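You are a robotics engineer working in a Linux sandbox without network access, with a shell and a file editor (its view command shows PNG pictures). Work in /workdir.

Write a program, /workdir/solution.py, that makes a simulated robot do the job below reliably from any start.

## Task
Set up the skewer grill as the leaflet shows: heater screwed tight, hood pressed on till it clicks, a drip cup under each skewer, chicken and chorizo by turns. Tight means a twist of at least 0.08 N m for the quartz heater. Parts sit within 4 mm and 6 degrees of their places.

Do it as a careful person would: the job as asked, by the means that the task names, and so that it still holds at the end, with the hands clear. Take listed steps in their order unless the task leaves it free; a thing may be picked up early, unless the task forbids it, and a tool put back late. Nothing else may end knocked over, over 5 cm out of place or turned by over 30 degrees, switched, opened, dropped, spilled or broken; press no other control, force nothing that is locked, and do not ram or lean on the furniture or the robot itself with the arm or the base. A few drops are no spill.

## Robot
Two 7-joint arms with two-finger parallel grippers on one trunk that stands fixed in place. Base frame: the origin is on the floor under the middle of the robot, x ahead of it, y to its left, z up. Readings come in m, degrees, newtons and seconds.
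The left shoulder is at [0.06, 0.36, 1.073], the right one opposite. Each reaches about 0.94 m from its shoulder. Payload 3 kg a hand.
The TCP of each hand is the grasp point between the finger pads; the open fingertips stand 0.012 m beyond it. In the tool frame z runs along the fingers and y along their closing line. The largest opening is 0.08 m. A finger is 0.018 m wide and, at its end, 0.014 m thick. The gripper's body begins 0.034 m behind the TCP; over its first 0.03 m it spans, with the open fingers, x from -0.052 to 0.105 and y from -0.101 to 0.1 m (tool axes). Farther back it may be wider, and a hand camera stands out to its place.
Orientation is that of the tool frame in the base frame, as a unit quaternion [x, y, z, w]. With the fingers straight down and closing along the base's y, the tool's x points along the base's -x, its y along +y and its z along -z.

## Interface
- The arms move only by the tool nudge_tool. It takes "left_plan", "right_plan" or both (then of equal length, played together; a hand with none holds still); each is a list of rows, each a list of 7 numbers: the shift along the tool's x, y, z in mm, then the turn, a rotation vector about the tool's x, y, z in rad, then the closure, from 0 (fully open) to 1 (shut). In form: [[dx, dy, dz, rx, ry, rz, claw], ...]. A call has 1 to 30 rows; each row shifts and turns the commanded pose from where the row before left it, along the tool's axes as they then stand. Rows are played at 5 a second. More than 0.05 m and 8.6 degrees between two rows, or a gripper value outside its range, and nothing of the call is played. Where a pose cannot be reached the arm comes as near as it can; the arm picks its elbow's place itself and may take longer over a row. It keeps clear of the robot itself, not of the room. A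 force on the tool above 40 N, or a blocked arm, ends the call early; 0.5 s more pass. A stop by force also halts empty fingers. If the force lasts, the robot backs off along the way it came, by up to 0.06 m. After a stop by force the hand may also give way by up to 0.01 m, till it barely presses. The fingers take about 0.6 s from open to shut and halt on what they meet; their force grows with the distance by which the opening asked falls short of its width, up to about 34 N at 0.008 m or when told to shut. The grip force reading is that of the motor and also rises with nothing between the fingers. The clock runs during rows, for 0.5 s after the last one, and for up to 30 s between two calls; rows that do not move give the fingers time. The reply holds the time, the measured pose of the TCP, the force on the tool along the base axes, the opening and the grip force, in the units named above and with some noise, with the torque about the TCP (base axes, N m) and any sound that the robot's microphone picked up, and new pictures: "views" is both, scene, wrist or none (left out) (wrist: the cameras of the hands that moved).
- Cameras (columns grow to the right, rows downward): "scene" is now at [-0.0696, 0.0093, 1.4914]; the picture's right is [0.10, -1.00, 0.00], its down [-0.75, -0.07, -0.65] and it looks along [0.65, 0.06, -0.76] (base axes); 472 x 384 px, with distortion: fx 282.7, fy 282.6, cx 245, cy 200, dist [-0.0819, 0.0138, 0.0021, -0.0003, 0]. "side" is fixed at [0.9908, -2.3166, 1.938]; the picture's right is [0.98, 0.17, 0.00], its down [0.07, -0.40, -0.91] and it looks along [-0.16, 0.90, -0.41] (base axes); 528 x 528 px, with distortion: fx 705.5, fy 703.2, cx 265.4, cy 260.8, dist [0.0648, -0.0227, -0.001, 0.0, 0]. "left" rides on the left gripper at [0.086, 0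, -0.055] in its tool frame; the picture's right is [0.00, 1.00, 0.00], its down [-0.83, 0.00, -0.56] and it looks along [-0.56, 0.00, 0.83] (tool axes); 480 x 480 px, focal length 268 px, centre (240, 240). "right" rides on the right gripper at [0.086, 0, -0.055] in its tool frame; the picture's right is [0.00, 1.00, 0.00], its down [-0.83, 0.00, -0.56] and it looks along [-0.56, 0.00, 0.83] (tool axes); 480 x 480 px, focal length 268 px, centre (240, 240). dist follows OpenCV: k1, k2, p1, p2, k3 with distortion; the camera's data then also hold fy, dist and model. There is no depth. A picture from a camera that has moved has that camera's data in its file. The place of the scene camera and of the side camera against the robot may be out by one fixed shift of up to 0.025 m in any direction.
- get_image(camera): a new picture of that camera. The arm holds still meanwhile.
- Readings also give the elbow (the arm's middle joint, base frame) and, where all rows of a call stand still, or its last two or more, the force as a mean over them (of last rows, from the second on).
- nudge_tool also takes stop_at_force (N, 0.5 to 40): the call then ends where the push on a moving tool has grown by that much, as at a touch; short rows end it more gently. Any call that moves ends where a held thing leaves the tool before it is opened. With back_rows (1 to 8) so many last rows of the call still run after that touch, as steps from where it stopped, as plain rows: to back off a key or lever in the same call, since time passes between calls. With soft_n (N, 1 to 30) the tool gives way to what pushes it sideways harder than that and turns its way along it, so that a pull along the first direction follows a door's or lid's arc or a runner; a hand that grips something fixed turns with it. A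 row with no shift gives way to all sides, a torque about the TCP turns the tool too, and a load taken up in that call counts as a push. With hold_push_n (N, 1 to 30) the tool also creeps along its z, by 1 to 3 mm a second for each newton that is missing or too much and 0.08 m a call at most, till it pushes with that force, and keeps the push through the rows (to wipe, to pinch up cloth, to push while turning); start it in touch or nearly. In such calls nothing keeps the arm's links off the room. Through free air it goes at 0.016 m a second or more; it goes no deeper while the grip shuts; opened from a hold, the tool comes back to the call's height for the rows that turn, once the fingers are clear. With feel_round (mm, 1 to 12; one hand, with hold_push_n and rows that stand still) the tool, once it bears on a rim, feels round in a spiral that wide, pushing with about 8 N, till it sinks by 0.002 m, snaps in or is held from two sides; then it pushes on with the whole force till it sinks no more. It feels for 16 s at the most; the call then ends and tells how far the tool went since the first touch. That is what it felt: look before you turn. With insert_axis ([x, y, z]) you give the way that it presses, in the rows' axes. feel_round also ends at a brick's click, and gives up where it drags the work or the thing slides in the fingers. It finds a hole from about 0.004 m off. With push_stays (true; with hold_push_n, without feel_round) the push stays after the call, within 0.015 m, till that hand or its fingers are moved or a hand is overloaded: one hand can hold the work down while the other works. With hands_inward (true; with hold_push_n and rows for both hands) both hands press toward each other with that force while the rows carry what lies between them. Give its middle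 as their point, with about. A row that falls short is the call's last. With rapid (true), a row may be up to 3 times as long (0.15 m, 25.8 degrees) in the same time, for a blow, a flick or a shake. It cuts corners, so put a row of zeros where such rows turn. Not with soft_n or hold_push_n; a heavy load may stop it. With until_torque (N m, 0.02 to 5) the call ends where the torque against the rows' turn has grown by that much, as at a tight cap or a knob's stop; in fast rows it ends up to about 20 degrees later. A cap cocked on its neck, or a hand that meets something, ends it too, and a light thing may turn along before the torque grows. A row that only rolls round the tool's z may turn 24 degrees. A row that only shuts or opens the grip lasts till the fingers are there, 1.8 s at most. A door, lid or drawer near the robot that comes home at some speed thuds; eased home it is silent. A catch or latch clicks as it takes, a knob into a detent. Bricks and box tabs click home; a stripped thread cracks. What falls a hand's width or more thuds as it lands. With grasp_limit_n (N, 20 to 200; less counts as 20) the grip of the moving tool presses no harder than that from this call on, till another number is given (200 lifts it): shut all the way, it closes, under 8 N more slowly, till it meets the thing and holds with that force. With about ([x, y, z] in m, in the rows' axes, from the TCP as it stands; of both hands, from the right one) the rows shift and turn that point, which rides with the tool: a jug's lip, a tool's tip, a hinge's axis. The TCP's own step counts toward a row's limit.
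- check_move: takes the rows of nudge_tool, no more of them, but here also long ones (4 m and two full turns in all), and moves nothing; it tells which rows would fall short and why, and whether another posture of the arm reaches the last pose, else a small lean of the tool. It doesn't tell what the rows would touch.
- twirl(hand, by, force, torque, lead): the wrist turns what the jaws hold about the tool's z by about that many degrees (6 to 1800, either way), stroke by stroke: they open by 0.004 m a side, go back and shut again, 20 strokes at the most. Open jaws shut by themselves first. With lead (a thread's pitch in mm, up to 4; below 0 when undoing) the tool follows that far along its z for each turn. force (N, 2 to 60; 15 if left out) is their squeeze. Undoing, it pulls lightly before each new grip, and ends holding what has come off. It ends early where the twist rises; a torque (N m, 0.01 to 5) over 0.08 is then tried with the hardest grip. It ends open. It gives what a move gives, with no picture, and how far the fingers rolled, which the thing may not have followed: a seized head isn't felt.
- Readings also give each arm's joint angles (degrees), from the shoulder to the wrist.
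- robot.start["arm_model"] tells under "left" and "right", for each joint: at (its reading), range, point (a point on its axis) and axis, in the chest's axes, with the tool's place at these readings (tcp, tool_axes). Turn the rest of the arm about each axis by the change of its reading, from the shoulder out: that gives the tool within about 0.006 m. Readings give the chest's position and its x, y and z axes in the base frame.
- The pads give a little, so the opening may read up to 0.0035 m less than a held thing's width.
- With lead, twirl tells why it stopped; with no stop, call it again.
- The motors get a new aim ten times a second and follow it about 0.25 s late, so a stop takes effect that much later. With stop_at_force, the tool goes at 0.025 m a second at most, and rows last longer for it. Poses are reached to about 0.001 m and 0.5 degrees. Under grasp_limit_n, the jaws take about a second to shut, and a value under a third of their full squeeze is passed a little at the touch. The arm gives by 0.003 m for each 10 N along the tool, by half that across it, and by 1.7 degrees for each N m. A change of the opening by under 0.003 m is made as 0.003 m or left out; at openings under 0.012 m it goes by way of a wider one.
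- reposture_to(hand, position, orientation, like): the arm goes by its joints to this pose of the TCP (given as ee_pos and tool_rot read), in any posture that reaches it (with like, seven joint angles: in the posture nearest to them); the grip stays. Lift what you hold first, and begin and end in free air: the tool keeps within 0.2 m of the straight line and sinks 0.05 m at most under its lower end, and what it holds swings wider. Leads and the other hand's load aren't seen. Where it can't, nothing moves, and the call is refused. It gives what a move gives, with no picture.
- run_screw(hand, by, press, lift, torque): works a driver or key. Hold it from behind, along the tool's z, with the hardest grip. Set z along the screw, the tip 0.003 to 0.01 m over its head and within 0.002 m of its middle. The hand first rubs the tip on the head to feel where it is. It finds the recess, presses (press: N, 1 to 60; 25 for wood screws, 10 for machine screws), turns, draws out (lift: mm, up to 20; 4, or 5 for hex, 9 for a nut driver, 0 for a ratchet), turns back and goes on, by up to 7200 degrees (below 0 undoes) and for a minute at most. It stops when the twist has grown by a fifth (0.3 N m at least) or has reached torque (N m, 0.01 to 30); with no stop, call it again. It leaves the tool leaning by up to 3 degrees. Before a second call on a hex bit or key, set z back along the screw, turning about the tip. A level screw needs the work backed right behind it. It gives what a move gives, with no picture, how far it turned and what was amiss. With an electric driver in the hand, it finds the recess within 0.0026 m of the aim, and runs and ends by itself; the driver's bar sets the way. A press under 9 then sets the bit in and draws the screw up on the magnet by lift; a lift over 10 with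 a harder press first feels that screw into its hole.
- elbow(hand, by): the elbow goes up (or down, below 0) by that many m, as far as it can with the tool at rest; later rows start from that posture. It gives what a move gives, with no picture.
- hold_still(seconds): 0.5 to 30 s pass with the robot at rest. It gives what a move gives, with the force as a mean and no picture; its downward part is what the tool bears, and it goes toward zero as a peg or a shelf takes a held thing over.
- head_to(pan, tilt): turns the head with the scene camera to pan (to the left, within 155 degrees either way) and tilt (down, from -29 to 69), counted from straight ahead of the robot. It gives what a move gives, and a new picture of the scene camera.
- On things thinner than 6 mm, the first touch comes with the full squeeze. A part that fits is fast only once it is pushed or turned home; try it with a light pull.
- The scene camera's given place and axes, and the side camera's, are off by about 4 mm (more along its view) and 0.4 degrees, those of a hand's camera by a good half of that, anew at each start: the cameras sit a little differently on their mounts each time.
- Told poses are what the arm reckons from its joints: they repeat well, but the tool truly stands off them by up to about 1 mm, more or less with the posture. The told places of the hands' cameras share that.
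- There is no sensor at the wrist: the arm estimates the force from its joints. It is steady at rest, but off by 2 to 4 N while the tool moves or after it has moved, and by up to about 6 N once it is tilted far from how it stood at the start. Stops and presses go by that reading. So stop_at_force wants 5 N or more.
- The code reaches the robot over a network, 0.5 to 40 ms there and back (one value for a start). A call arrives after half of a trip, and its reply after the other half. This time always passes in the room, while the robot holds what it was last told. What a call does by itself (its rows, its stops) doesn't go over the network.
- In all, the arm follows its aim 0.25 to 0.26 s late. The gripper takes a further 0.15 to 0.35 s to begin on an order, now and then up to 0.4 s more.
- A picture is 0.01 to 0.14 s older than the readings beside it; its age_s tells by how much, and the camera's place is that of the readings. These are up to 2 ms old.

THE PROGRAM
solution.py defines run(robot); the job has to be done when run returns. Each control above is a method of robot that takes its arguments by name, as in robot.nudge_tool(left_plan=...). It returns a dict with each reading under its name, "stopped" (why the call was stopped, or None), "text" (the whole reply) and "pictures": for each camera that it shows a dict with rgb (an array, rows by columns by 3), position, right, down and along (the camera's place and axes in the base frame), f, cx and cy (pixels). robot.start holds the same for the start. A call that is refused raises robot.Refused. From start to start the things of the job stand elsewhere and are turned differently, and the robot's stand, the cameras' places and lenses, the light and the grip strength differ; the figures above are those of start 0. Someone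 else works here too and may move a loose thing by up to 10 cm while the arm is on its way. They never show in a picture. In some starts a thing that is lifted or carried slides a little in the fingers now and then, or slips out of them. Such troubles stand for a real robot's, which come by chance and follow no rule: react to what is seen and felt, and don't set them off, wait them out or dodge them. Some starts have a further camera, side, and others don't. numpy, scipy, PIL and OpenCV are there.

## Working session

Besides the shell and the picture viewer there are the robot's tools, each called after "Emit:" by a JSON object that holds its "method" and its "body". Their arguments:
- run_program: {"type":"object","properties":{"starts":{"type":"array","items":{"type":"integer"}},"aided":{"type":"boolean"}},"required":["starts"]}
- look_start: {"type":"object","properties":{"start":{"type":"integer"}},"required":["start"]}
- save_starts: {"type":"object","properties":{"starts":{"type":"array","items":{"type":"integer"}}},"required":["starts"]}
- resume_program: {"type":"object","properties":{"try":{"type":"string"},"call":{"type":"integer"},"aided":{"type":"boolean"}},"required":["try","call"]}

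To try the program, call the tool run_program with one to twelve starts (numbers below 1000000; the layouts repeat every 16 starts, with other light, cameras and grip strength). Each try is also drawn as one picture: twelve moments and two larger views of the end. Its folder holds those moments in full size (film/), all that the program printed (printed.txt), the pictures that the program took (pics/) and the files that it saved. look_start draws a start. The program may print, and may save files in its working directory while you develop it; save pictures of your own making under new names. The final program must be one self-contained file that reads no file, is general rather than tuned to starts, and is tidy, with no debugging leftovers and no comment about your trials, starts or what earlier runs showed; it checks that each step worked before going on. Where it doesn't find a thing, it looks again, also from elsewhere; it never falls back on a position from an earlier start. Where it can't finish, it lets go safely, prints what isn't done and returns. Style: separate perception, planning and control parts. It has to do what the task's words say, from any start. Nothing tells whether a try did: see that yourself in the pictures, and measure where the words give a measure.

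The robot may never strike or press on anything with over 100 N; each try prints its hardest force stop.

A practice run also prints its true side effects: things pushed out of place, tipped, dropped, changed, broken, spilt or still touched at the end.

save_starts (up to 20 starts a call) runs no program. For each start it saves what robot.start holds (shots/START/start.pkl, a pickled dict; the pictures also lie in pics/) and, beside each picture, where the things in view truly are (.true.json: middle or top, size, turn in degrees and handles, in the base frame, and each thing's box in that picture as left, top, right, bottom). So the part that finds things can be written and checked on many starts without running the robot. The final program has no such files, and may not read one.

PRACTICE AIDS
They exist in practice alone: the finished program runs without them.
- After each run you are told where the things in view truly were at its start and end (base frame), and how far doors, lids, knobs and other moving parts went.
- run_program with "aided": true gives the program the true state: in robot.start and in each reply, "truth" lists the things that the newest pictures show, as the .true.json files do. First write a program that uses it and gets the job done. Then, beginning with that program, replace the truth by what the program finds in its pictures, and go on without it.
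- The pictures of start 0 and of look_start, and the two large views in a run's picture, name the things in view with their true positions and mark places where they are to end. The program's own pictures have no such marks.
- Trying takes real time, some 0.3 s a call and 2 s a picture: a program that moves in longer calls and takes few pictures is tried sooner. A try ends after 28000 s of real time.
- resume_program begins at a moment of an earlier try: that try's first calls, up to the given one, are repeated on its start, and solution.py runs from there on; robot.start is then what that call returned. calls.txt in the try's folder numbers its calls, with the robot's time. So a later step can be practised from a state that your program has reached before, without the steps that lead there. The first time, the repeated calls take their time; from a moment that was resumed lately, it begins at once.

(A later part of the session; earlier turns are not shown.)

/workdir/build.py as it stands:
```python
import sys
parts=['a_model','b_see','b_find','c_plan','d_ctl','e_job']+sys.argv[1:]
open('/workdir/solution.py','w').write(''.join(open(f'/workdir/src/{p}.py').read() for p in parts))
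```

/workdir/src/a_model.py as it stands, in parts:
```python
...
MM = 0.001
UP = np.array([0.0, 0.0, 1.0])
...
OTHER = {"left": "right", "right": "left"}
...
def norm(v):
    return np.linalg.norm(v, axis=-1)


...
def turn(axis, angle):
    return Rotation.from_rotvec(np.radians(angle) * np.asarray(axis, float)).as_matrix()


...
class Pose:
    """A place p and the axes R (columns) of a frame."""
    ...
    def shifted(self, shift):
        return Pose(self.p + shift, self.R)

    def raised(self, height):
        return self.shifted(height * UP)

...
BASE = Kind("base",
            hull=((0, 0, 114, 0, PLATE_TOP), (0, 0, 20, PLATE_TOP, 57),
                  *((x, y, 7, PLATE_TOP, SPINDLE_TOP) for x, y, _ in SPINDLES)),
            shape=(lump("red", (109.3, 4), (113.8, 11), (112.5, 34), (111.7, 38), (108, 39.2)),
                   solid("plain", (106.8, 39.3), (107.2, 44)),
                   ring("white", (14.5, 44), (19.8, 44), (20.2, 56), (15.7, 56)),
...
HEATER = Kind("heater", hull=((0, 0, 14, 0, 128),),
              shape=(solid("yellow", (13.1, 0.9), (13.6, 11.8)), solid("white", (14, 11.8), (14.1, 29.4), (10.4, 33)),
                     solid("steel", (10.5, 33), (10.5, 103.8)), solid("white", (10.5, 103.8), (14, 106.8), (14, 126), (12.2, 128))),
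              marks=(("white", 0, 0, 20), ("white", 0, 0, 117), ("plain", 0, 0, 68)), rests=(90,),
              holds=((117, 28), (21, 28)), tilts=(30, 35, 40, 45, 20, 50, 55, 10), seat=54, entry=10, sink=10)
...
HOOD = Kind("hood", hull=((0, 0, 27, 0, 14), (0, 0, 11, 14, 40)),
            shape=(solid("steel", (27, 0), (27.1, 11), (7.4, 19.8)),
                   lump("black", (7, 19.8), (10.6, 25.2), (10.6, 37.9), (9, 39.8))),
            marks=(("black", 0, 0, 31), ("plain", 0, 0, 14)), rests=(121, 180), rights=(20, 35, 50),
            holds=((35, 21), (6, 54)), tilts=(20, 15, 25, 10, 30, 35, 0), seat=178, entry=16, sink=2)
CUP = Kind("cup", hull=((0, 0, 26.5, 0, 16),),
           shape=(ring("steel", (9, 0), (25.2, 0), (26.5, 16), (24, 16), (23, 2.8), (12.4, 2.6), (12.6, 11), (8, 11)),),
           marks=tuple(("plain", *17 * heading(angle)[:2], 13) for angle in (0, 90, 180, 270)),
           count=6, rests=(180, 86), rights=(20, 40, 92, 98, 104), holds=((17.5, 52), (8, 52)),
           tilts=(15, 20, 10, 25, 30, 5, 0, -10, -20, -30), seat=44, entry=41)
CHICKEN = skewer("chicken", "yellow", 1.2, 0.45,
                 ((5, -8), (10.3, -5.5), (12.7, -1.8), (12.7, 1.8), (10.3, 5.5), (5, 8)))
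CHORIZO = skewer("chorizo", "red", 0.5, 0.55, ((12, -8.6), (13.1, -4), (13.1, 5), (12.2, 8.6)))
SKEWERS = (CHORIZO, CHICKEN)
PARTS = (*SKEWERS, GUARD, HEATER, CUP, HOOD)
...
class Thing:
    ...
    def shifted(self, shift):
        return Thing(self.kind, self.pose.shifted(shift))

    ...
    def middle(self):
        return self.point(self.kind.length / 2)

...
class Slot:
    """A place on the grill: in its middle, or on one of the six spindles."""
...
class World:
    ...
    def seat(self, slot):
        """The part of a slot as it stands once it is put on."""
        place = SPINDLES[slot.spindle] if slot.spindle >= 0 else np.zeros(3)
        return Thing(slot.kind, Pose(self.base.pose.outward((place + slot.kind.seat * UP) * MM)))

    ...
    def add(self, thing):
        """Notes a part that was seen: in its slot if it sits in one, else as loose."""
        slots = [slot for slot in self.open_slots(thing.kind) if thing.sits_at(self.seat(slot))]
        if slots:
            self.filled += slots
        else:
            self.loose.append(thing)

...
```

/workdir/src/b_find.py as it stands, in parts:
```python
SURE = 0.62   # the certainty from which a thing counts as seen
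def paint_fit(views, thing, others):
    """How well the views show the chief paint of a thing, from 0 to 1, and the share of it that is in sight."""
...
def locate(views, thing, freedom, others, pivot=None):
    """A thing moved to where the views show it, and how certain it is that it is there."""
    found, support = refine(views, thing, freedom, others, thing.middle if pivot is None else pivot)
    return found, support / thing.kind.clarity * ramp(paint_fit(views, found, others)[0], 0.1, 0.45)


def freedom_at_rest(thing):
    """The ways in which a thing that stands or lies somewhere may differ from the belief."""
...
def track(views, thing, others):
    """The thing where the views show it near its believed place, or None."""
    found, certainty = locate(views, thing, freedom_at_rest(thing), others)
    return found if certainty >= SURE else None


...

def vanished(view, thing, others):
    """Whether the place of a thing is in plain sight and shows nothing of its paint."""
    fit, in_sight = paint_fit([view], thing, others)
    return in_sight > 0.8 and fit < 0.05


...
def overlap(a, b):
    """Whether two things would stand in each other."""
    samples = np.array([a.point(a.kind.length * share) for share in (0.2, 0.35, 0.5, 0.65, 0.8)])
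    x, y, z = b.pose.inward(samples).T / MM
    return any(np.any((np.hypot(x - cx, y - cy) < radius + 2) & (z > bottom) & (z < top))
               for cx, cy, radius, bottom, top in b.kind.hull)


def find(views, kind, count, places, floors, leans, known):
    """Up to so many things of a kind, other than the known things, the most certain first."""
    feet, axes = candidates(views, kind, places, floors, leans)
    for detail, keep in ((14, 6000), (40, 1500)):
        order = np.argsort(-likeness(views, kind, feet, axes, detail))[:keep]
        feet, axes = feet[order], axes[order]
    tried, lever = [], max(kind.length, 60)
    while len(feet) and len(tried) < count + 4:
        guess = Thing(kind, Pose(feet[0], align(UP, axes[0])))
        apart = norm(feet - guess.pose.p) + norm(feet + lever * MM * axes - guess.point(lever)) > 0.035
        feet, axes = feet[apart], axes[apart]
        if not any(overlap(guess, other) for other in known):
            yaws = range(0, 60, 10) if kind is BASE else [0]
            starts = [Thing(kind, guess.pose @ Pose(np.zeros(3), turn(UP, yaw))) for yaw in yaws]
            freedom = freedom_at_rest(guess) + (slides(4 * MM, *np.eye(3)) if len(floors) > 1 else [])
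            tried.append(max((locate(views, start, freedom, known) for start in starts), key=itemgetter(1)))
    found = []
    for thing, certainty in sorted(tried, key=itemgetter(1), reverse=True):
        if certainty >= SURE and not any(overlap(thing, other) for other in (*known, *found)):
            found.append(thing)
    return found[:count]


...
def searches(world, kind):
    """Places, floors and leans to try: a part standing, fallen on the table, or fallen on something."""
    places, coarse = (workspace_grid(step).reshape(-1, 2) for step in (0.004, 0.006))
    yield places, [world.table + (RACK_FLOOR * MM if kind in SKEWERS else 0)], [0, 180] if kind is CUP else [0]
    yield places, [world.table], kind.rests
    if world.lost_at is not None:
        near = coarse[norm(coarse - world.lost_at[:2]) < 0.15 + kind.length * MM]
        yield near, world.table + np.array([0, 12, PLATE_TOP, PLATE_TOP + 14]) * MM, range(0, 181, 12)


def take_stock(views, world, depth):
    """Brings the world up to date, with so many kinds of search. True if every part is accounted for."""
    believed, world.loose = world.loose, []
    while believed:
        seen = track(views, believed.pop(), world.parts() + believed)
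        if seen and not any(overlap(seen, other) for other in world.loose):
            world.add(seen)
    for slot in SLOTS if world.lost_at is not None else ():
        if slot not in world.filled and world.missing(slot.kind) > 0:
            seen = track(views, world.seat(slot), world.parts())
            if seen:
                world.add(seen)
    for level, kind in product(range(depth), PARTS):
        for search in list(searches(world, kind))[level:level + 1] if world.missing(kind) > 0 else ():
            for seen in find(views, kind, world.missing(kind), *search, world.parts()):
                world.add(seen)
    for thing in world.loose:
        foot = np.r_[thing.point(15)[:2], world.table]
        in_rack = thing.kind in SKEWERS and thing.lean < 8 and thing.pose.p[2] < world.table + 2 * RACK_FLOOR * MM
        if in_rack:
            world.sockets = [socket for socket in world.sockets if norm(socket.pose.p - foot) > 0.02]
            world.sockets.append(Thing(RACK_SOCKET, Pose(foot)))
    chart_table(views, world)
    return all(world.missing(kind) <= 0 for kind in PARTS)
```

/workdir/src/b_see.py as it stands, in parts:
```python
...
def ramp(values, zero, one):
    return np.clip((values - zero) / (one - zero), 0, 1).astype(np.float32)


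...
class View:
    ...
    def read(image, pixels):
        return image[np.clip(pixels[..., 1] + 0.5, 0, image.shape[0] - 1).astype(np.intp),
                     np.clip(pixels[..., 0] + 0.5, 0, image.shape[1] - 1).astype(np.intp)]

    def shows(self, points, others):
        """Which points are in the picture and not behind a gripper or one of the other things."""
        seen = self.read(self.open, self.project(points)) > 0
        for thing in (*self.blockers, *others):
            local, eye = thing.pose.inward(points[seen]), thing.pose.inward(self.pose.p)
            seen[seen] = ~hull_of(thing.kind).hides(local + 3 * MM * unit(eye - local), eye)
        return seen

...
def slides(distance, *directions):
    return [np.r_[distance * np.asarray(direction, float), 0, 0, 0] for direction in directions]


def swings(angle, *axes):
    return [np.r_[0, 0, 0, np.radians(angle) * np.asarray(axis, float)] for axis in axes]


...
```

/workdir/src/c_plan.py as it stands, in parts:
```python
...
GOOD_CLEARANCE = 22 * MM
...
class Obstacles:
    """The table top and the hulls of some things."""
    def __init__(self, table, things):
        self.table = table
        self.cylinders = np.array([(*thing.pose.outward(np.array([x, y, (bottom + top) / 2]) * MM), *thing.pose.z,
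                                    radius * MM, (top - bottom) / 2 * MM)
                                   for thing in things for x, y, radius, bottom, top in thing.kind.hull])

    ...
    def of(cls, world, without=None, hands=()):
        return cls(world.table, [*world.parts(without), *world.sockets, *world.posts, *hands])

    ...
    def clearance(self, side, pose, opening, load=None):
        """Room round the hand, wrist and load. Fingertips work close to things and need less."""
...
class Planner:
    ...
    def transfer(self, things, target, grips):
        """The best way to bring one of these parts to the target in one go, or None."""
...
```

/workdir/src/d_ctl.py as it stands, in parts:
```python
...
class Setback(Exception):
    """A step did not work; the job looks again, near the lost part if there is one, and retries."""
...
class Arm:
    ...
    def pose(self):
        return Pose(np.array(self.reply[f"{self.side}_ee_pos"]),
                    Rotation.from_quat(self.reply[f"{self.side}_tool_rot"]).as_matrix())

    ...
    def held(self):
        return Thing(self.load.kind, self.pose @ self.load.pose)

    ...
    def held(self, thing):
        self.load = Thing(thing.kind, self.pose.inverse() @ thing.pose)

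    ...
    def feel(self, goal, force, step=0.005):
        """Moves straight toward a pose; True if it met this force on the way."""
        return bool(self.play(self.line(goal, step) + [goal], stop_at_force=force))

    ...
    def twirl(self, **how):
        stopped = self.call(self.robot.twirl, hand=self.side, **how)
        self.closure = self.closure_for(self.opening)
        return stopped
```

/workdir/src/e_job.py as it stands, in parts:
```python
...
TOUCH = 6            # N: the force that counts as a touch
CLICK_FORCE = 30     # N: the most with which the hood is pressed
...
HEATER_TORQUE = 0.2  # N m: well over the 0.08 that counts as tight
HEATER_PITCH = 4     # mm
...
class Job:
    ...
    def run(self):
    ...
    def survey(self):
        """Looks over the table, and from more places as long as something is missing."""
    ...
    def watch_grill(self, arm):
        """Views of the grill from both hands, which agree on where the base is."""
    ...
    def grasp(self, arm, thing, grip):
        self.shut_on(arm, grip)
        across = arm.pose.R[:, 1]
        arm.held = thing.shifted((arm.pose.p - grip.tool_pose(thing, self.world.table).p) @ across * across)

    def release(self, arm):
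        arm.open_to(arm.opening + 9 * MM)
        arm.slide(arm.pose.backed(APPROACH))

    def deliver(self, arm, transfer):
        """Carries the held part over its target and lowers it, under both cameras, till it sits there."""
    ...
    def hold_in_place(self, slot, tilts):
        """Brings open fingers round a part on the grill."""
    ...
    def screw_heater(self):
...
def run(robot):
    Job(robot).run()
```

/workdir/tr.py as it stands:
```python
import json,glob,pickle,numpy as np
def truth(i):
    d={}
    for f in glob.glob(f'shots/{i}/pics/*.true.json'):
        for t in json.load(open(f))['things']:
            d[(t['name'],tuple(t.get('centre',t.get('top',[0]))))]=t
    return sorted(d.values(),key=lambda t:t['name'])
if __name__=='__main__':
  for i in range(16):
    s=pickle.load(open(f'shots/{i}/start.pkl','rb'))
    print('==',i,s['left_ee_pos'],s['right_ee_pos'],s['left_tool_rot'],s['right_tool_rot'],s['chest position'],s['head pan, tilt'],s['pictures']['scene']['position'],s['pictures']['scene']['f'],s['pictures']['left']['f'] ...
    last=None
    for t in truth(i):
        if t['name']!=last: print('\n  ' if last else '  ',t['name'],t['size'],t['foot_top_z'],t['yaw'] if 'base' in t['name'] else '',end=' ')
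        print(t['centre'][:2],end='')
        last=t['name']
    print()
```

```bash
cd /workdir && cat src/d_ctl.py src/e_job.py
```

```text
# ======================================================================================
# Control
# ======================================================================================

FULL_OPENING = 0.08
EMPTY_GRIP = 0.008                     # an opening that is less than any part's width
ELBOW_UP = [0, 10, 0, 115, 0, 55, 0]   # joint angles of an arm that reaches straight ahead


class Setback(Exception):
    """A step did not work; the job looks again, near the lost part if there is one, and retries."""

    def __init__(self, reason, lost=None):
        super().__init__(reason)
        self.lost = lost


class Arm:
    """One arm. Every move starts from the pose that was last measured."""

    def __init__(self, robot, side):
        self.robot, self.side = robot, side
        self.reply = robot.start
        self.closure = self.closure_for(self.opening)
        self.load = None   # the part in the fingers, with its pose in the tool frame
        self.heard_click = False

    @staticmethod
    def closure_for(opening):
        return float(np.clip(1 - opening / FULL_OPENING, 0, 1))

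    @property
    def pose(self):
        return Pose(np.array(self.reply[f"{self.side}_ee_pos"]),
                    Rotation.from_quat(self.reply[f"{self.side}_tool_rot"]).as_matrix())

    @property
    def opening(self):
        return self.reply[f"{self.side}_gripper_width"]

    @property
    def hand(self):
        return Thing(hand_kind(round(self.opening / MM)), self.pose)

    @property
    def held(self):
        return Thing(self.load.kind, self.pose @ self.load.pose)

    @held.setter
    def held(self, thing):
        self.load = Thing(thing.kind, self.pose.inverse() @ thing.pose)

    def call(self, control, **arguments):
        """Runs one of the robot's controls, and returns why it stopped early, or None."""
        try:
            self.reply = control(**arguments)
        except self.robot.Refused as refusal:
            raise Setback(f"a move was refused: {refusal}") from refusal
        self.heard_click |= any(sound in str(self.reply.get("heard")) for sound in ("snap", "click"))
        if self.load and ("left the tool" in str(self.reply["stopped"]) or self.opening < EMPTY_GRIP):
            lost, self.load = self.held, None
            raise Setback(f"the {lost.kind.name} left the fingers", lost)
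        return self.reply["stopped"]

    def picture(self):
        return self.robot.get_image(camera=self.side)["pictures"][self.side]

    def play(self, poses, **options):
        """Plays one row for each pose, and returns why it stopped early, or None."""
        rows = []
        for before, after in zip([self.pose, *poses], poses):
            step = before.inverse() @ after
            rows.append([*map(float, step.p / MM), *map(float, Rotation.from_matrix(step.R).as_rotvec()), self.closure])
        for first in range(0, len(rows), 30):
            stopped = self.call(self.robot.nudge_tool, **{f"{self.side}_plan": rows[first:first + 30]}, **options)
            if stopped:
                return stopped
        return None

    def line(self, goal, step):
        return [to_pose(state) for state in between(to_state(self.side, self.pose), to_state(self.side, goal), step)]

    def travel(self, corners):
        """Follows a way through free air, easing into and out of its corners."""
        step = 0.028 if self.load else 0.035
        poses = []
        for a, b in zip(corners, corners[1:]):
            if norm(b - a) > MM:
                shares = np.linspace(0, np.pi, int(np.pi / 2 * norm(b - a) / step) + 3)[1:]
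                poses += [to_pose(a + (b - a) * (1 - np.cos(share)) / 2) for share in shares]
        stopped = self.play(poses + [to_pose(corners[-1])])
        if stopped:
            raise Setback(f"a move was stopped: {stopped}")

    def settle(self, goal, tolerance=0.35 * MM):
        """Takes out what is left between the tool and a pose close by."""
        for _ in range(3):
            if norm(to_state(self.side, self.pose) - to_state(self.side, goal)) < 3 * tolerance \
                    and norm(self.pose.p - goal.p) < tolerance:
                break
            if self.feel(goal, 10):
                raise Setback("the hand met something")
        if norm(self.pose.p - goal.p) > 3 * MM + tolerance:
            raise Setback("the arm does not reach its aim")

    def feel(self, goal, force, step=0.005):
        """Moves straight toward a pose; True if it met this force on the way."""
        return bool(self.play(self.line(goal, step) + [goal], stop_at_force=force))

    def slide(self, goal):
        """Moves straight to a pose, out of a tight place."""
        self.travel([to_state(self.side, self.pose), to_state(self.side, goal)])

    def unfold(self, pose):
        """Goes to a pose in free air by the joints, which puts the elbow up."""
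        self.call(self.robot.reposture_to, hand=self.side, position=pose.p.tolist(),
                  orientation=Rotation.from_matrix(pose.R).as_quat().tolist(), like=ELBOW_UP)

    @property
    def twisted(self):
        """Whether the shoulder joints have wound against each other."""
        return abs(self.reply[f"{self.side}_joint angles"][2]) > 70

    def mind_elbow(self):
        """Raises the elbow if it has sunk to one side."""
        across = unit(np.cross(UP, arm_posture(self.side, self.pose)[0] - SHOULDER[self.side]))
        if abs((self.reply[f"{self.side}_elbow"] - SHOULDER[self.side]) @ across) > 0.1:
            with suppress(Setback):
                self.call(self.robot.elbow, hand=self.side, by=0.1)

    def open_to(self, opening):
        self.load, self.closure = None, self.closure_for(opening)
        if abs(self.opening - min(opening, FULL_OPENING)) > MM:
            self.play([self.pose] * 2)

    def shut(self):
        self.closure = 1.0
        self.play([self.pose] * 2, grasp_limit_n=200)

    def twirl(self, **how):
        stopped = self.call(self.robot.twirl, hand=self.side, **how)
        self.closure = self.closure_for(self.opening)
        return stopped


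# ======================================================================================
# The job
# ======================================================================================

TRIES = 6            # for each step
TOUCH = 6            # N: the force that counts as a touch
CLICK_FORCE = 30     # N: the most with which the hood is pressed
PULL_FORCE = 30      # N: the most with which the base is drawn
HEATER_TORQUE = 0.2  # N m: well over the 0.08 that counts as tight
HEATER_PITCH = 4     # mm


class NoWay(Setback):
    """A hand cannot get to a pose; it has not moved."""


class Job:
    def __init__(self, robot):
        self.arms = {side: Arm(robot, side) for side in SIDES}
        self.mounts = {side: Pose(np.zeros(3)) for side in SIDES}
        self.world = World()
        self.pulled = False     # whether the base has been drawn nearer
        self.under_way = None   # the transfer whose part is in the fingers

    def run(self):
        steps = [("finding the parts", self.get_ready)]
        fastenings = {HEATER: ("screwing the heater tight", self.screw_heater),
                      HOOD: ("pressing the hood on", self.press_hood)}
        for slot in SLOTS:
            steps.append((f"putting on the {slot}", partial(self.fill, slot)))
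            steps += [fastenings[slot.kind]] if slot.kind in fastenings else []
        while steps and self.attempt(*steps[0]):
            steps.pop(0)
        with suppress(Setback):
            self.free_hands()
            for arm in self.arms.values():
                self.go(arm, lookouts(arm.side)[-1])
        print("Not done: " + ", ".join(name for name, _ in steps) if steps else "The grill is set up.")

    def attempt(self, name, step):
        """Does a step; after a setback it frees the hands, looks over the table and tries again."""
        for earlier in range(TRIES):
            try:
                if earlier:
                    self.free_hands()
                    self.survey()
                step()
                return True
            except Setback as setback:
                print(f"Setback in {name}: {setback}")
                if setback.lost:
                    self.world.lost_at = setback.lost.middle
        return False

    # ---- moving and looking

    def way(self, arm, start, end, load):
        way = Router(self.world, arm.side, arm.opening, self.arms[OTHER[arm.side]].hand, load).route(start, end)
        if way is None:
            raise NoWay(f"the {arm.side} hand has no free way")
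        return way

    def go(self, arm, pose):
        if norm(to_state(arm.side, arm.pose) - to_state(arm.side, pose)) > 5 * MM:
            arm.travel(self.way(arm, arm.pose, pose, arm.load))
            arm.mind_elbow()
            arm.settle(pose, 3 * MM)

    def retire(self, arm, pose):
        """Sends an empty hand to a pose in the open, and unwinds its arm there."""
        self.go(arm, pose)
        arm.open_to(FULL_OPENING)
        if arm.twisted:
            arm.unfold(pose)

    def look(self, arm):
        return View(arm.picture(), arm.pose, arm.opening, self.mounts[arm.side], [self.arms[OTHER[arm.side]].hand])

    def make_room(self, side, busy):
        """Sends the other hand to where it can watch without being in the way of these poses."""
        self.retire(self.arms[OTHER[side]], plan_watch(self.world, OTHER[side], busy))

    def look_from(self, poses_for):
        """Views from both hands, at those of their poses that they can get to."""
        views = []
        for arm in sorted(self.arms.values(), key=lambda arm: SIDES[arm.side] * arm.pose.p[1]):
            self.retire(self.arms[OTHER[arm.side]], lookouts(OTHER[arm.side])[-1])
            for pose in poses_for(arm.side):
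                with suppress(NoWay):
                    self.go(arm, pose)
                    arm.open_to(FULL_OPENING)
                    views.append(self.look(arm))
        return views

    def survey(self):
        """Looks over the table, and from more places as long as something is missing."""
        world, views, base = self.world, [], None
        rounds = [(lookouts, 2), (partial(lookouts, farther=True), 3)]
        if world.lost_at is not None:
            rounds.insert(1, (partial(views_round, place=np.r_[world.lost_at[:2], world.table + 0.05]), 3))
        for poses_for, depth in rounds:
            views += self.look_from(poses_for)
            base = find_base(views, world)
            if base:
                world.base, world.table = base, world.table or base.pose.p[2]
                if take_stock(views, world, depth):
                    return
        if base is None:
            raise Setback("the base is not in sight")

    def calibrate(self, arm):
        """Finds from close views of the base how the hand's camera is mounted, and where the label is."""
        world, views = self.world, []
        poses = close_views(arm.side, world.base)
        self.make_room(arm.side, poses)
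        for pose in poses:
            with suppress(NoWay):
                self.go(arm, pose)
                views.append(self.look(arm))
        others = world.parts(world.base)
        first = find_base(views, world)
        if first is None or len(views) < 3:
            raise Setback("the base cannot be seen from close by")
        correction, base, _ = mount_error(views, first, others)
        for view in views:
            view.pose = view.pose @ correction
            seen = track([view], base, others)
            if seen is None or norm(seen.pose.p - base.pose.p) > 3 * MM:
                raise Setback("the base has moved")
        self.mounts[arm.side] = self.mounts[arm.side] @ correction
        world.base = with_label_in_front(views, base, others)
        return base.pose.p[2]

    def watch_grill(self, arm):
        """Views of the grill from both hands, which agree on where the base is."""
        world = self.world
        views = [self.look(arm), self.look(self.arms[OTHER[arm.side]])]
        others = world.parts(world.base) + ([arm.held] if arm.load else [])
        own, side = (paint_fit([view], world.base, others)[1] > 0.3 and track([view], world.base, others) for view in views)
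        if own or side and norm(side.pose.p - world.base.pose.p) > 3 * MM:
            world.base = own or side
        elif not side:
            world.base = find_base(views, world) or world.base
        if side:
            views[1].pose = world.base.pose @ side.pose.inverse() @ views[1].pose
        return views

    # ---- handling parts

    def reach(self, arm, thing, grip):
        """Brings the open fingers round a part, and returns the part as it is seen there."""
        world = self.world
        others = [other for other in world.parts() if norm(other.pose.p - thing.pose.p) > MM]
        arm.open_to(grip.opening)
        self.go(arm, grip.tool_pose(thing, world.table).backed(APPROACH))
        views = [self.look(arm)]
        thing = track(views, thing, others)
        if thing is None:
            raise Setback(f"the {grip.kind.name} is not where it was")
        if arm.feel(grip.tool_pose(thing, world.table), TOUCH + 2):
            raise Setback(f"the hand met something on its way to the {grip.kind.name}")
        views.append(self.look(arm))
        near = track(views[1:], thing, others)
        if near is None or norm(near.middle - thing.middle) > FINGER_GAP:
            raise Setback(f"the {grip.kind.name} is not between the fingers")
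        thing = track(views, near, others) or near
        arm.settle(grip.tool_pose(thing, world.table), 0.6 * MM)
        return thing

    @staticmethod
    def shut_on(arm, grip):
        arm.shut()
        if abs(arm.opening - grip.width) > 5 * MM:
            raise Setback(f"the fingers do not hold the {grip.kind.name} as they should")

    def grasp(self, arm, thing, grip):
        self.shut_on(arm, grip)
        across = arm.pose.R[:, 1]
        arm.held = thing.shifted((arm.pose.p - grip.tool_pose(thing, self.world.table).p) @ across * across)

    def release(self, arm):
        arm.open_to(arm.opening + 9 * MM)
        arm.slide(arm.pose.backed(APPROACH))

    def deliver(self, arm, transfer):
        """Carries the held part over its target and lowers it, under both cameras, till it sits there."""
        world, kind = self.world, arm.load.kind
        entry = kind.entry * MM if transfer.slot or kind in SKEWERS and transfer.target.lean < 8 else 0.0
        self.go(arm, transfer.put.tool_pose(transfer.target, world.table).raised(entry + HEADROOM))
        touches = 0
        for _ in range(9):
            views = self.watch_grill(arm)
            target = (world.seat(transfer.slot) if transfer.slot else transfer.target).shifted(transfer.early * UP)
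            held = track_held(views, arm.held, arm.pose, world.parts())
            if held is None:
                raise Setback(f"the {kind.name} is not seen in the fingers")
            arm.held = held
            offset = held.pose.p - target.pose.p
            height, miss = offset[2], norm(offset[:2])
            threaded = kind is CUP and touches > 1 and miss < 2.5 * MM and height + transfer.early < 30 * MM
            if held.sits_at(target) or threaded:
                return
            goal = carrying_pose(arm.pose, held, target)
            if miss > 3 * MM and height < entry + 5 * MM:
                arm.slide(arm.pose.raised(entry + 15 * MM - height))
                height = entry + 15 * MM
            if miss > 8 * MM:
                self.go(arm, goal.raised(height))
                continue
            arm.settle(goal.raised(height + (1.5 * MM if touches else 0)))
            depth = 25 * MM if height > 0.1 else 0.0 if transfer.early else -4 * MM
            touches += arm.feel(goal.raised(depth), TOUCH + min(touches, 3), 0.005 if height > 0.1 else 0.003)
        raise Setback(f"the {kind.name} does not go into its place")

    def carry_out(self, transfer):
        world, arm = self.world, self.arms[transfer.side]
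        take = transfer.take.tool_pose(transfer.thing, world.table)
        put = transfer.put.tool_pose(transfer.target, world.table)
        self.make_room(arm.side, [take, take.raised(0.15), put, put.raised(0.15)])
        thing = self.reach(arm, transfer.thing, transfer.take)
        self.grasp(arm, thing, transfer.take)
        world.loose.remove(transfer.thing)
        self.under_way = replace(transfer, thing=thing)
        arm.play(arm.line(arm.pose.raised(rise_of(thing, Obstacles.of(world))), 0.008))
        self.deliver(arm, transfer)
        if transfer.slot == Slot(HOOD):
            self.click(arm)
        self.release(arm)
        views = self.watch_grill(arm)
        seen = track(views, world.seat(transfer.slot) if transfer.slot else transfer.target, world.parts())
        if seen:
            world.add(seen)
        else:
            world.lost_at = transfer.target.middle
            self.survey()

    def pull_base(self):
        """Draws the base a little nearer by one of its spindles. False if there is no room for that."""
        world, planner = self.world, Planner(self.world)
        pull = planner.pull()
        hold = pull and planner.hold(pull[0], SPINDLE.tilts)
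        if not hold:
            return False
        (spindle, shift), (side, grip) = pull, hold
        arm, on_base = self.arms[side], world.base.pose.inverse() @ grip.tool_pose(spindle, world.table)
        self.make_room(side, [world.base.pose @ on_base, (world.base.pose @ on_base).backed(APPROACH).shifted(shift)])
        arm.open_to(grip.opening)
        self.go(arm, (world.base.pose @ on_base).backed(APPROACH))
        self.watch_grill(arm)
        if norm(arm.pose.p - (world.base.pose @ on_base).backed(APPROACH).p) > 0.01:
            raise Setback("the base has moved")
        arm.settle(world.base.pose @ on_base, MM)
        self.shut_on(arm, grip)
        arm.feel(arm.pose.shifted(shift), PULL_FORCE, 0.003)
        self.release(arm)
        self.pulled = True
        self.survey()
        return True

    def free_hands(self):
        """Puts back what a hand holds, and brings both hands out into the open."""
        for arm in self.arms.values():
            if arm.load:
                back = self.under_way
                self.deliver(arm, replace(back, target=back.thing, put=back.take, early=0.0, slot=None))
                self.release(arm)
            elif Obstacles.of(self.world, hands=[self.arms[OTHER[arm.side]].hand]).clearance(arm.side, arm.pose, arm.opening) < GOOD_CLEARANCE:
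                arm.open_to(arm.opening + (9 * MM if arm.closure == 1 else 0))
                arm.slide(arm.pose.backed(APPROACH))

    # ---- the steps

    def get_ready(self):
        if self.world.base is None:
            for arm in self.arms.values():
                rest = lookouts(arm.side)[-1]
                arm.slide(arm.pose.raised(max(rest.p[2] - arm.pose.p[2], 0)))
                arm.unfold(rest)
            self.survey()
        self.world.table = np.mean([self.calibrate(arm) for arm in self.arms.values()])
        self.survey()

    def fill(self, slot):
        for _ in range(8):
            if slot in self.world.filled:
                return
            if not self.world.spare(slot.kind):
                raise Setback(f"no {slot.kind.name} is in sight")
            if not Planner(self.world).can_serve(slot, np.inf if self.pulled else AWKWARD) and self.pull_base():
                continue
            transfer = Planner(self.world).toward(slot)
            if transfer is None:
                raise Setback(f"the {slot.kind.name} cannot be taken as it lies")
            self.carry_out(transfer)
        raise Setback(f"the {slot.kind.name} does not stay in its place")

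    def hold_in_place(self, slot, tilts):
        """Brings open fingers round a part on the grill."""
        while not (plan := Planner(self.world).hold(self.world.seat(slot), tilts)):
            if not self.pull_base():
                raise Setback(f"the {slot} is out of reach")
        seat, (side, grip) = self.world.seat(slot), plan
        pose = grip.tool_pose(seat, self.world.table)
        self.make_room(side, [pose, pose.backed(APPROACH)])
        return self.arms[side], self.reach(self.arms[side], seat, grip), grip

    def screw_heater(self):
        arm, heater, _ = self.hold_in_place(Slot(HEATER), tilts=(0,))
        for _ in range(3):
            stopped = arm.twirl(by=1100, force=20, torque=HEATER_TORQUE, lead=HEATER_PITCH)
            if stopped:
                break
        self.release(arm)
        home = heater.shifted(-HEATER.sink * MM * UP)
        seen = track(self.watch_grill(arm), home, [self.world.base])
        if "torque asked for" not in str(stopped) or seen is None or norm(seen.middle - home.middle) > 3 * MM:
            raise Setback("the heater is not screwed home")

    def click(self, arm):
        """Presses the held hood down, unless it has clicked already."""
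        if not arm.heard_click:
            arm.feel(arm.pose.raised(-0.018), CLICK_FORCE, MM)

    def press_hood(self):
        if not any(arm.heard_click for arm in self.arms.values()):
            arm, hood, grip = self.hold_in_place(Slot(HOOD), HOOD.tilts)
            self.grasp(arm, hood, grip)
            self.click(arm)
            self.release(arm)
            if not arm.heard_click:
                raise Setback("the hood did not click")


def run(robot):
    Job(robot).run()
```

```bash
cd /workdir && cat src/z_dev.py dev.py tplan.py; ls runs; sed -n 268,280p src/b_see.py
```

```text
import pickle,time,sys,traceback
np.set_printoptions(suppress=True,precision=1,linewidth=200)
_K={'red grill base':BASE,'quartz heater':HEATER,'slotted heater guard':GUARD,'guard hood':HOOD,'drip cup':CUP,'chicken skewer':CHICKEN,'chorizo skewer':CHORIZO}
_S=dict(n=0,truth=[],t=0,job=None,calls=0)
def _ser(t): return t and (t.kind.name,t.pose.p,t.pose.R)
def _err(t):
    c=[x for x in _S['truth'] if _K.get(x['name']) is t.kind]
    if not c: return ''
    x=min(c,key=lambda x:norm(t.middle-x['centre']));return f" err {(t.middle-x['centre'])/MM} tilt {x['tilt']}"
def _p(*a): print(f"[{_S['t']:.0f} p{_S['n']} c{_S['calls']}]",*a)
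def _picture(s):
    r=s.robot.get_image(camera=s.side);_S['n']+=1;_S['calls']+=1;j=_S['job'];w=j.world
    T=r.get('truth',[]);_S['truth']=T+[x for x in _S['truth'] if x.get('n')==_S['n']-1]
    for x in T:x['n']=_S['n']
    tag=sys._getframe(2).f_code.co_name
    o=j.arms[OTHER[s.side]]
    pickle.dump({**s.reply,**{k:v for k,v in o.reply.items() if k.startswith(o.side)},**r,'mount':(j.mounts[s.side].p,j.mounts[s.side].R),'mounts':{h:(m.p,m.R) for h,m in j.mounts.items()},
      'world':dict(base=_ser(w.base),table=w.table,filled=[(x.kind.name,x.spindle) for x in w.filled],loose=[_ser(t) for t in w.loose],sockets=[_ser(t) for t in w.sockets],posts=[_ser(t) for t in w.posts],bare=w.bare,edges=w.edges,lost_at=w.lost_at),
      'held':[_ser(a.held) for a in j.arms.values() if a.load]},open(f"p{_S['n']:03d}_{tag}.pkl",'wb'))
    return r['pictures'][s.side]
Arm.picture=_picture
_call=Arm.call
def _c(s,control,**k):
    _S['calls']+=1;e0=s.reply[s.side+'_elbow']
    try: return _call(s,control,**k)
    except Setback as e:
        _p('   call setback',e,s.pose.p/MM);raise
    finally:
        r=s.reply;_S['t']=r['time_s']
        if 'hand' in k: _p('   ',s.side,{a:b for a,b in k.items() if a in('by','like')},'elbow',e0,r[s.side+'_elbow'],r[s.side+'_joint angles'],r['stopped'],r.get('fingers rolled',''))
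        elif r['stopped'] or r.get('heard'): _p('    stop',str(r['stopped'])[:50],r.get('heard',''),s.pose.p/MM,r[s.side+'_wrist_force'])
        for a in r:
            if 'reach' in a and 'by' not in k:_p('    SHORT',a,str(r[a])[:200],r[s.side+'_joint angles'])
        if abs(r[s.side+'_elbow'][1])>0.52:_p('    ELBOW',s.side,r[s.side+'_elbow'])
Arm.call=_c
_locate=locate;_C=[]
def locate(views,thing,*a):
    f,c=_locate(views,thing,*a);_C.append(float(c));return f,c
def _wrap(fn):
    def g(views,thing,*a):
        _C.clear();f=fn(views,thing,*a);who=sys._getframe(1).f_code.co_name;c=max(_C)
        if not f: _p(f'     {who} {thing.kind.name} v{len(views)} UNSEEN',' '.join(f'{x:.2f}' for x in _C),_err(thing))
        elif c<0.75 or norm(f.middle-thing.middle)>2.5*MM or who in('deliver','carry_out'):
            _p(f'     {who} {f.kind.name} v{len(views)}',' '.join(f'{x:.2f}' for x in _C),f'moved {(f.middle-thing.middle)/MM} lean {f.lean:.1f}'+_err(f))
        return f
    return g
track=_wrap(track);track_held=_wrap(track_held)
_find=find
def find(views,kind,count,places,floors,leans,known):
    _C.clear();t0=time.process_time();r=_find(views,kind,count,places,floors,leans,known)
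    _p(f'     find {kind.name} {len(r)}/{count} leans {len(leans)} {time.process_time()-t0:.0f}s',' '.join(f'{x:.2f}' for x in sorted(_C)[::-1][:count+2]));return r
_ts=take_stock
def take_stock(views,world,*a,**k):
    t0=time.process_time();old=list(world.loose);r=_ts(views,world,*a,**k)
    _p(f'  stock {r} {time.process_time()-t0:.0f}s table {world.table:.4f} posts {len(world.posts)} bare {len(world.bare)} base {world.base.pose.p/MM} yaw {azimuth_of(world.base.pose.R[:,0]):.0f}'+_err(world.base),'missing',[(k.name,world.missing(k)) for k in PARTS if world.missing(k)])
    for t in world.loose:
        if old and not any(norm(t.middle-o.middle)<0.008 for o in old):_p('   NEW',t.kind.name,t.middle/MM,f'lean {t.lean:.0f} az {azimuth_of(t.pose.z):.0f}',_err(t))
    return r
_co=Job.carry_out
def _carry(s,t):
    _p(f'TRANSFER {t.slot or t.thing.kind.name+" to table"} {t.side} cost {t.cost:.1f} from {t.thing.middle/MM} lean {t.thing.lean:.0f} to {t.target.middle/MM} lean {t.target.lean:.0f} hold {t.take.hold} tilt {t.take.tilt} short {t.take.short} az {t.take.azimuth}>{t.put.azimuth} early {t.early}');_co(s,t)
Job.carry_out=_carry
def run(robot):
    j=_S['job']=Job(robot);t0=time.process_time();out=sys.stdout;sys.stdout=open('log.txt','w',buffering=1)
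    try: j.run()
    except Exception: traceback.print_exc(file=sys.stdout)
    _p('END cpu',round(time.process_time()-t0),{h:m.p/MM for h,m in j.mounts.items()});sys.stdout=out
    print(''.join(l for l in open('log.txt') if not l.startswith('['))[-600:]+' '*3000)
import os
os.environ['OMP_NUM_THREADS']=os.environ['OPENBLAS_NUM_THREADS']='1'
import glob,pickle,time,sys
for f in ('a_model','b_see','b_find','c_plan'):
    exec(compile(open(f'/workdir/src/{f}.py').read(),f'/workdir/src/{f}.py','exec'))
np.set_printoptions(suppress=True,precision=2,linewidth=200)
K={'red grill base':BASE,'quartz heater':HEATER,'slotted heater guard':GUARD,'guard hood':HOOD,'drip cup':CUP,'chicken skewer':CHICKEN,'chorizo skewer':CHORIZO}
KN={k.name:k for k in (*K.values(),RACK_SOCKET,POST)}
RUNS=sorted(glob.glob('runs/009*')+glob.glob('runs/010*'));I3=np.eye(3);NOM=Pose(np.zeros(3))
MOUNT=pickle.load(open('mounts.pkl','rb')) if os.path.exists('mounts.pkl') else {}
des=lambda t:t and Thing(KN[t[0]],Pose(t[1],t[2]))
def load(f,cal=True):
    f=glob.glob(f)[0];d=pickle.load(open(f,'rb'));h=list(d['pictures'])[0]
    tl=lambda h:Pose(np.array(d[h+'_ee_pos']),Rotation.from_quat(d[h+'_tool_rot']).as_matrix())
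    m=d.get('mount',MOUNT.get((os.path.dirname(f),h))) if cal else None
    v=View(d['pictures'][h],tl(h),d[h+'_gripper_width'],Pose(*m) if m else NOM,[Thing(hand_kind(round(d[OTHER[h]+'_gripper_width']/MM)),tl(OTHER[h]))] if 'world' in d else []);v.d=d;v.h=h;v.f=f;v.T=[]
    for t in d.get('truth',[]):
        if t['name'] in K:
            th=Thing(K[t['name']],Pose(np.r_[t['centre'][:2],t['centre'][2]-t['size'][2]/2],turn(UP,t['yaw'])));th.t=t;v.T.append(th)
    v.base=([t for t in v.T if t.kind is BASE]+[None])[0]
    if 'world' in d:
        w=v.w=World();x=d['world'];w.base=des(x['base']);w.table=x['table'];w.filled=[Slot(KN[a],b) for a,b in x['filled']];w.bare=x['bare']
        for n in('loose','sockets','posts'):setattr(w,n,[des(t) for t in x[n]])
        w.edges=x.get('edges',np.array([[-1,0,.52],[1,0,-1.11],[0,1,-.6],[0,-1,-.7]]));w.lost_at=x.get('lost_at')
        v.held=[des(t) for t in d['held']]
    return v
def L(run,*ns): return [load(f'runs/{run}/p{n:03d}*') for n in ns]
def draw(v,things,sc=2,text='',crop=None,occl=True,at=None):
    im=cv2.resize(np.ascontiguousarray(v.d['pictures'][v.h]['rgb'][...,::-1]),None,fx=sc,fy=sc,interpolation=cv2.INTER_CUBIC)
    for t in things:
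        if not t.kind.shape:
            a,b=(v.project(np.array([t.pose.p,t.point(t.kind.length)]))*sc).astype(int);cv2.line(im,tuple(a),tuple(b),(255,0,255),1);continue
        eye=t.pose.inward(v.pose.p);P=surface_of(t.kind).edges(eye,2.5*norm(eye)/v.focal)[0];P=t.pose.outward(P)
        if occl:P=P[v.shows(P,[o for o in things if o is not t and o.kind.shape])]
        for u in v.project(P): cv2.circle(im,tuple((((u+.5)*sc-.5)*16).round().astype(int)),int(5*sc),(0,255,255),-1,cv2.LINE_AA,4)
    if crop:
        c=((v.project(things[0].middle if at is None else np.array(at)))*sc).astype(int).clip(crop,int(480*sc)-crop);im=im[c[1]-crop:c[1]+crop,c[0]-crop:c[0]+crop]
    im=im[::-1,::-1].copy();cv2.putText(im,text or v.f[5:],(5,18),0,0.5,(255,255,0),1);return im
def grid(ims,cols,out='v/a.png'):
    ims=ims+[0*ims[0]]*(-len(ims)%cols);cv2.imwrite(out,np.vstack([np.hstack(ims[i:i+cols]) for i in range(0,len(ims),cols)]))
from dev import *
from tr import truth
from multiprocessing import Pool
def mkworld(i):
    w=World();w.table=0.74;w.edges=np.array([[-1,0,.52],[1,0,-1.11],[0,1,-.6],[0,-1,-.7]])
    for t in truth(i):
        th=Thing(K[t['name']],Pose(np.r_[t['centre'][:2],t['foot_top_z'][0]],turn(UP,t['yaw'])))
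        if th.kind is BASE:w.base=th
        else:w.loose.append(th)
        if 'skewer' in t['name']: w.sockets.append(Thing(RACK_SOCKET,Pose(np.r_[t['centre'][:2],0.74])))
    for p in [np.array([0.95+0.1*y,y,.74]) for y in np.arange(-.3,.04,.02)]+[np.array([x,.61,.74]) for x in np.arange(.7,1.1,.02)]:
        w.posts.append(Thing(POST,Pose(p,align(UP,unit(UP+0.35*unit(p*[1,1,0]))))))
    return w
def mkbare(w):
    o=Obstacles.of(w);w.bare=[p for x in np.arange(.58,1.0,.03) for y in np.arange(-.6,.55,.03) for p in [np.array([x,y,.74])] if o.distance(p[None],False)>0.05]
def sim(w,slots=SLOTS,route=True,verbose=False):
    out='';ok=True
    for s in slots:
      for n in range(5):
        if s in w.filled:break
        mkbare(w);t0=time.time();p=Planner(w).toward(s);t1=time.time()
        if p is None or n==4: out+=f'  {s} NONE {t1-t0:.0f}s\n';ok=False;w.filled.append(s);break
        a=p.take.tool_pose(p.thing,0.74);b=p.put.tool_pose(p.target,0.74);w.loose.remove(p.thing);o=Obstacles.of(w);k=s.kind
        idle=plan_watch(w,OTHER[p.side],[a,a.raised(.15),b,b.raised(.15)]);r=[a.p]
        if route:r=Router(w,p.side,p.take.width,Thing(hand_kind(80),idle),Thing(k,a.inverse()@p.thing.pose)).route(a.raised(rise_of(p.thing,o)),b.raised((k.entry*MM if p.slot or k in SKEWERS and p.target.lean<8 else 0)+HEADROOM))
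        if p.cost>5 or not r or verbose or not p.slot:out+=f'  {str(s):22} {"" if p.slot else f"PARK lean {p.thing.lean:.0f}>{p.target.lean:.0f} at {p.target.middle}"} {p.cost:5.1f} {p.side:5} hold {p.take.hold} tilt {p.take.tilt} short {p.take.short} early {p.early} az {p.take.azimuth} {p.put.azimuth} {t1-t0:.1f}s {time.time()-t1:.1f}s '+(' '.join(str((x[:3]*100).round().astype(int)) for x in r) if r else 'NO ROUTE')+'\n'
        ok&=bool(r)
        w.add(resting(k,np.r_[p.target.middle[:2],.74],0,0) if round(p.target.lean) in k.rights else p.target)
    return ok,out
def one(i): w=mkworld(i);return f'== {i} {w.base.pose.p}\n'+sim(w,verbose=len(sys.argv)<4)[1]
if __name__=='__main__':
    with Pool(2) as p:print(''.join(p.map(one,list(map(int,sys.argv[1:])))))
002_start1
003_start0
004_start0
005_start0
006_start0
007_start0
008_start0
009_start2
009_start7
009_start8
010_start1
010_start10
010_start11
010_start12
010_start13
010_start14
010_start15
010_start3
010_start4
010_start5
010_start6
010_start9
011_start3
012_start0
012_start7


def twisted(pose, twist, pivot):
    rotation = Rotation.from_rotvec(twist[3:]).as_matrix()
    return Pose(pivot + rotation @ (pose.p - pivot) + twist[:3], rotation @ pose.R)


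def refine(views, thing, freedom, others=(), pivot=None):
    """A thing moved within its freedom to where the views show it, and the share of its edges found."""
    pivot = thing.pose.p if pivot is None else pivot
    cameras = [view.pose.inverse() for view in views]

    def poses_for(amounts):
```

```bash
cd /workdir && cp -r src old/src_before13 && cat > ed.py <<'EOF'
def sub(f,a,b,n=1):
    p=f'/workdir/src/{f}.py';s=open(p).read()
    assert s.count(a)==n,(f,a,s.count(a))
    open(p,'w').write(s.replace(a,b))
EOF
cat > t.py <<'EOF'
from ed import sub
sub('a_model','SKEWERS = (CHORIZO, CHICKEN)','SKEWERS = (CHICKEN, CHORIZO)')
sub('b_find','''    return found, support / thing.kind.clarity * ramp(paint_fit(views, found, others)[0], 0.1, 0.45)
''','''    if thing.kind is CUP and thing.lean > 135:
        support *= 0.8   # the back of a cup shows no edge that its inside does not show too
    return found, support / thing.kind.clarity * ramp(paint_fit(views, found, others)[0], 0.1, 0.45)


def identify(views, thing, freedom, others):
    """The same for the best of the poses with one outline: the base turned round, or a cup turned over."""
    changes = [Pose(np.zeros(3), turn(UP, yaw)) for yaw in range(0, 60 if thing.kind is BASE else 1, 10)]
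    if thing.kind is CUP:
        changes.append(Pose(CUP.length * MM * UP, turn([1, 0, 0], 180)))
    starts = [Thing(thing.kind, thing.pose @ change) for change in changes]
    return max((locate(views, start, freedom, others) for start in starts), key=itemgetter(1))
''')
sub('b_find','''            yaws = range(0, 60, 10) if kind is BASE else [0]
            starts = [Thing(kind, guess.pose @ Pose(np.zeros(3), turn(UP, yaw))) for yaw in yaws]
''','')
sub('b_find','''tried.append(max((locate(views, start, freedom, known) for start in starts), key=itemgetter(1)))''','tried.append(identify(views, guess, freedom, known))')
sub('b_find',', [0, 180] if kind is CUP else [0]',', [0]')
sub('b_find','''        seen = track(views, believed.pop(), world.parts() + believed)
        if seen and not any''','''        thing = believed.pop()
        seen, certainty = identify(views, thing, freedom_at_rest(thing), world.parts() + believed)
        if certainty >= SURE and not any''')
sub('d_ctl','''        self.heard_click = False
''','''        self.heard_click = False   # since the fingers last shut
''')
sub('d_ctl','''        self.closure = 1.0
''','''        self.closure, self.heard_click = 1.0, False
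''')
sub('e_job','''        self.pulled = False     # whether the base has been drawn nearer
        self.under_way = None   # the transfer whose part is in the fingers
''','''        self.under_way = None      # the transfer whose part is in the fingers
        self.vacated = []          # places from which a part was seen to be gone
        self.pulled = False        # whether the base has been drawn nearer
        self.heater_depth = None   # how far the heater was last seen to be screwed in
        self.hood_clicked = False
''')
sub('e_job','''    # ---- handling parts
''','''    def check_places(self, view):
        """Makes sure that no loose part is gone from a place that the view shows."""
        for thing in self.world.loose:
            if all(norm(thing.middle - place) > 0.01 for place in self.vacated) \\
                    and vanished(view, thing, self.world.parts(thing)):
                self.vacated.append(thing.middle)
                raise Setback(f"a {thing.kind.name} has been moved")

    # ---- handling parts
''')
sub('e_job','''            raise Setback(f"the {grip.kind.name} is not where it was")
''','''            raise Setback(f"the {grip.kind.name} is not where it was")
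        self.check_places(views[0])
''')
sub('e_job','''        if seen:
            world.add(seen)
        else:
            world.lost_at = transfer.target.middle
            self.survey()
''','''        if seen:
            world.add(seen)
            for view in views:
                self.check_places(view)
        else:
            world.lost_at = transfer.target.middle
            self.survey()
''')
sub('e_job','''    def free_hands(self):
        """Puts back what a hand holds, and brings both hands out into the open."""
        for arm in self.arms.values():
            if arm.load:
                back = self.under_way
                self.deliver(arm, replace(back, target=back.thing, put=back.take, early=0.0, slot=None))
                self.release(arm)
            elif Obstacles.of(self.world, hands=[self.arms[OTHER[arm.side]].hand]).clearance(arm.side, arm.pose, arm.opening) < GOOD_CLEARANCE:
''','''    def put_back(self, arm):
        """Sets the held part down where it came from or, failing that, on what is under it."""
        back = self.under_way
        try:
            self.deliver(arm, replace(back, target=back.thing, put=back.take, early=0.0, slot=None))
        except Setback:
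            if not arm.load:
                raise
            arm.feel(arm.pose.raised(self.world.table - arm.pose.p[2]), TOUCH)
            self.world.lost_at = arm.held.middle
        self.world.loose.append(arm.held)
        self.release(arm)

    def free_hands(self):
        """Puts back what a hand holds, and brings both hands out into the open."""
        for arm in self.arms.values():
            obstacles = Obstacles.of(self.world, hands=[self.arms[OTHER[arm.side]].hand])
            if arm.load:
                self.put_back(arm)
            elif obstacles.clearance(arm.side, arm.pose, arm.opening) < GOOD_CLEARANCE:
''')
sub('e_job','''    def hold_in_place(self, slot, tilts):
        """Brings open fingers round a part on the grill."""''','''    def hold_in_place(self, slot, tilts, depth=0.0):
        """Brings open fingers round a part on the grill, which has sunk by this depth."""''')
sub('e_job','''        seat, (side, grip) = self.world.seat(slot), plan
''','''        seat, (side, grip) = self.world.seat(slot).shifted(-depth * UP), plan
''')
sub('e_job','''        others = [other for other in world.parts() if norm(other.pose.p - thing.pose.p) > MM]
''','''        others = [other for other in world.parts() if other.kind is not thing.kind or not overlap(thing, other)]
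''')
s=open('src/e_job.py').read()
i=s.index('    def screw_heater');j=s.index('def run(robot)')
s=s[:i]+'''    def screw_heater(self):
        """Turns the heater till it takes the torque, and sees that it is down. A jammed one is eased first."""
        world = self.world
        arm, _, _ = self.hold_in_place(Slot(HEATER), (0,), self.heater_depth or 0.0)
        if self.heater_depth is not None:
            arm.twirl(by=-120, force=20, lead=-HEATER_PITCH)
        for _ in range(3):
            stopped = arm.twirl(by=1100, force=20, torque=HEATER_TORQUE, lead=HEATER_PITCH)
            if stopped:
                break
        self.release(arm)
        self.heater_depth = depth_sunk(self.watch_grill(arm), world.seat(Slot(HEATER)), [world.base])
        if "torque asked for" not in str(stopped) or (self.heater_depth or 0.0) < (HEATER.sink - 3) * MM:
            raise Setback("the heater is not screwed home")

    def click(self, arm):
        """Presses the held hood down, unless it has clicked already."""
        if not arm.heard_click:
            arm.feel(arm.pose.raised(-0.018), CLICK_FORCE, MM)
        self.hood_clicked = arm.heard_click

    def press_hood(self):
        if not self.hood_clicked:
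            arm, hood, grip = self.hold_in_place(Slot(HOOD), HOOD.tilts)
            self.grasp(arm, hood, grip)
            self.click(arm)
            self.release(arm)
        if not self.hood_clicked:
            raise Setback("the hood did not click")


'''+s[j:]
open('src/e_job.py','w').write(s)
sub('b_find','''def vanished(''','''def depth_sunk(views, seat, others):
    """How far a part has gone down from its seat, or None if it is not seen."""
    x, y = np.eye(3)[:2]
    freedom = slides(MM, x, y) + slides(3 * MM, UP) + swings(1, x, y)
    starts = [seat.shifted(-share * seat.kind.sink * MM * UP) for share in (1, 0.5, 0)]
    found, certainty = max((locate(views, start, freedom, others) for start in starts), key=itemgetter(1))
    return seat.middle[2] - found.middle[2] if certainty >= SURE else None


def vanished(''')
sub('c_plan','''for thing in things for x, y, radius, bottom, top in thing.kind.hull])''','''for thing in things for x, y, radius, bottom, top in thing.kind.hull]).reshape(-1, 8)''')
EOF
python t.py && python build.py z_dev && python -c "import solution" && which pyflakes flake8; python -m pyflakes --version
```

```text
which: no pyflakes in (/usr/local/sbin:/usr/local/bin:/usr/sbin:/usr/bin:/sbin:/bin)
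which: no flake8 in (/usr/local/sbin:/usr/local/bin:/usr/sbin:/usr/bin:/sbin:/bin)
python3.13: No module named pyflakes
```

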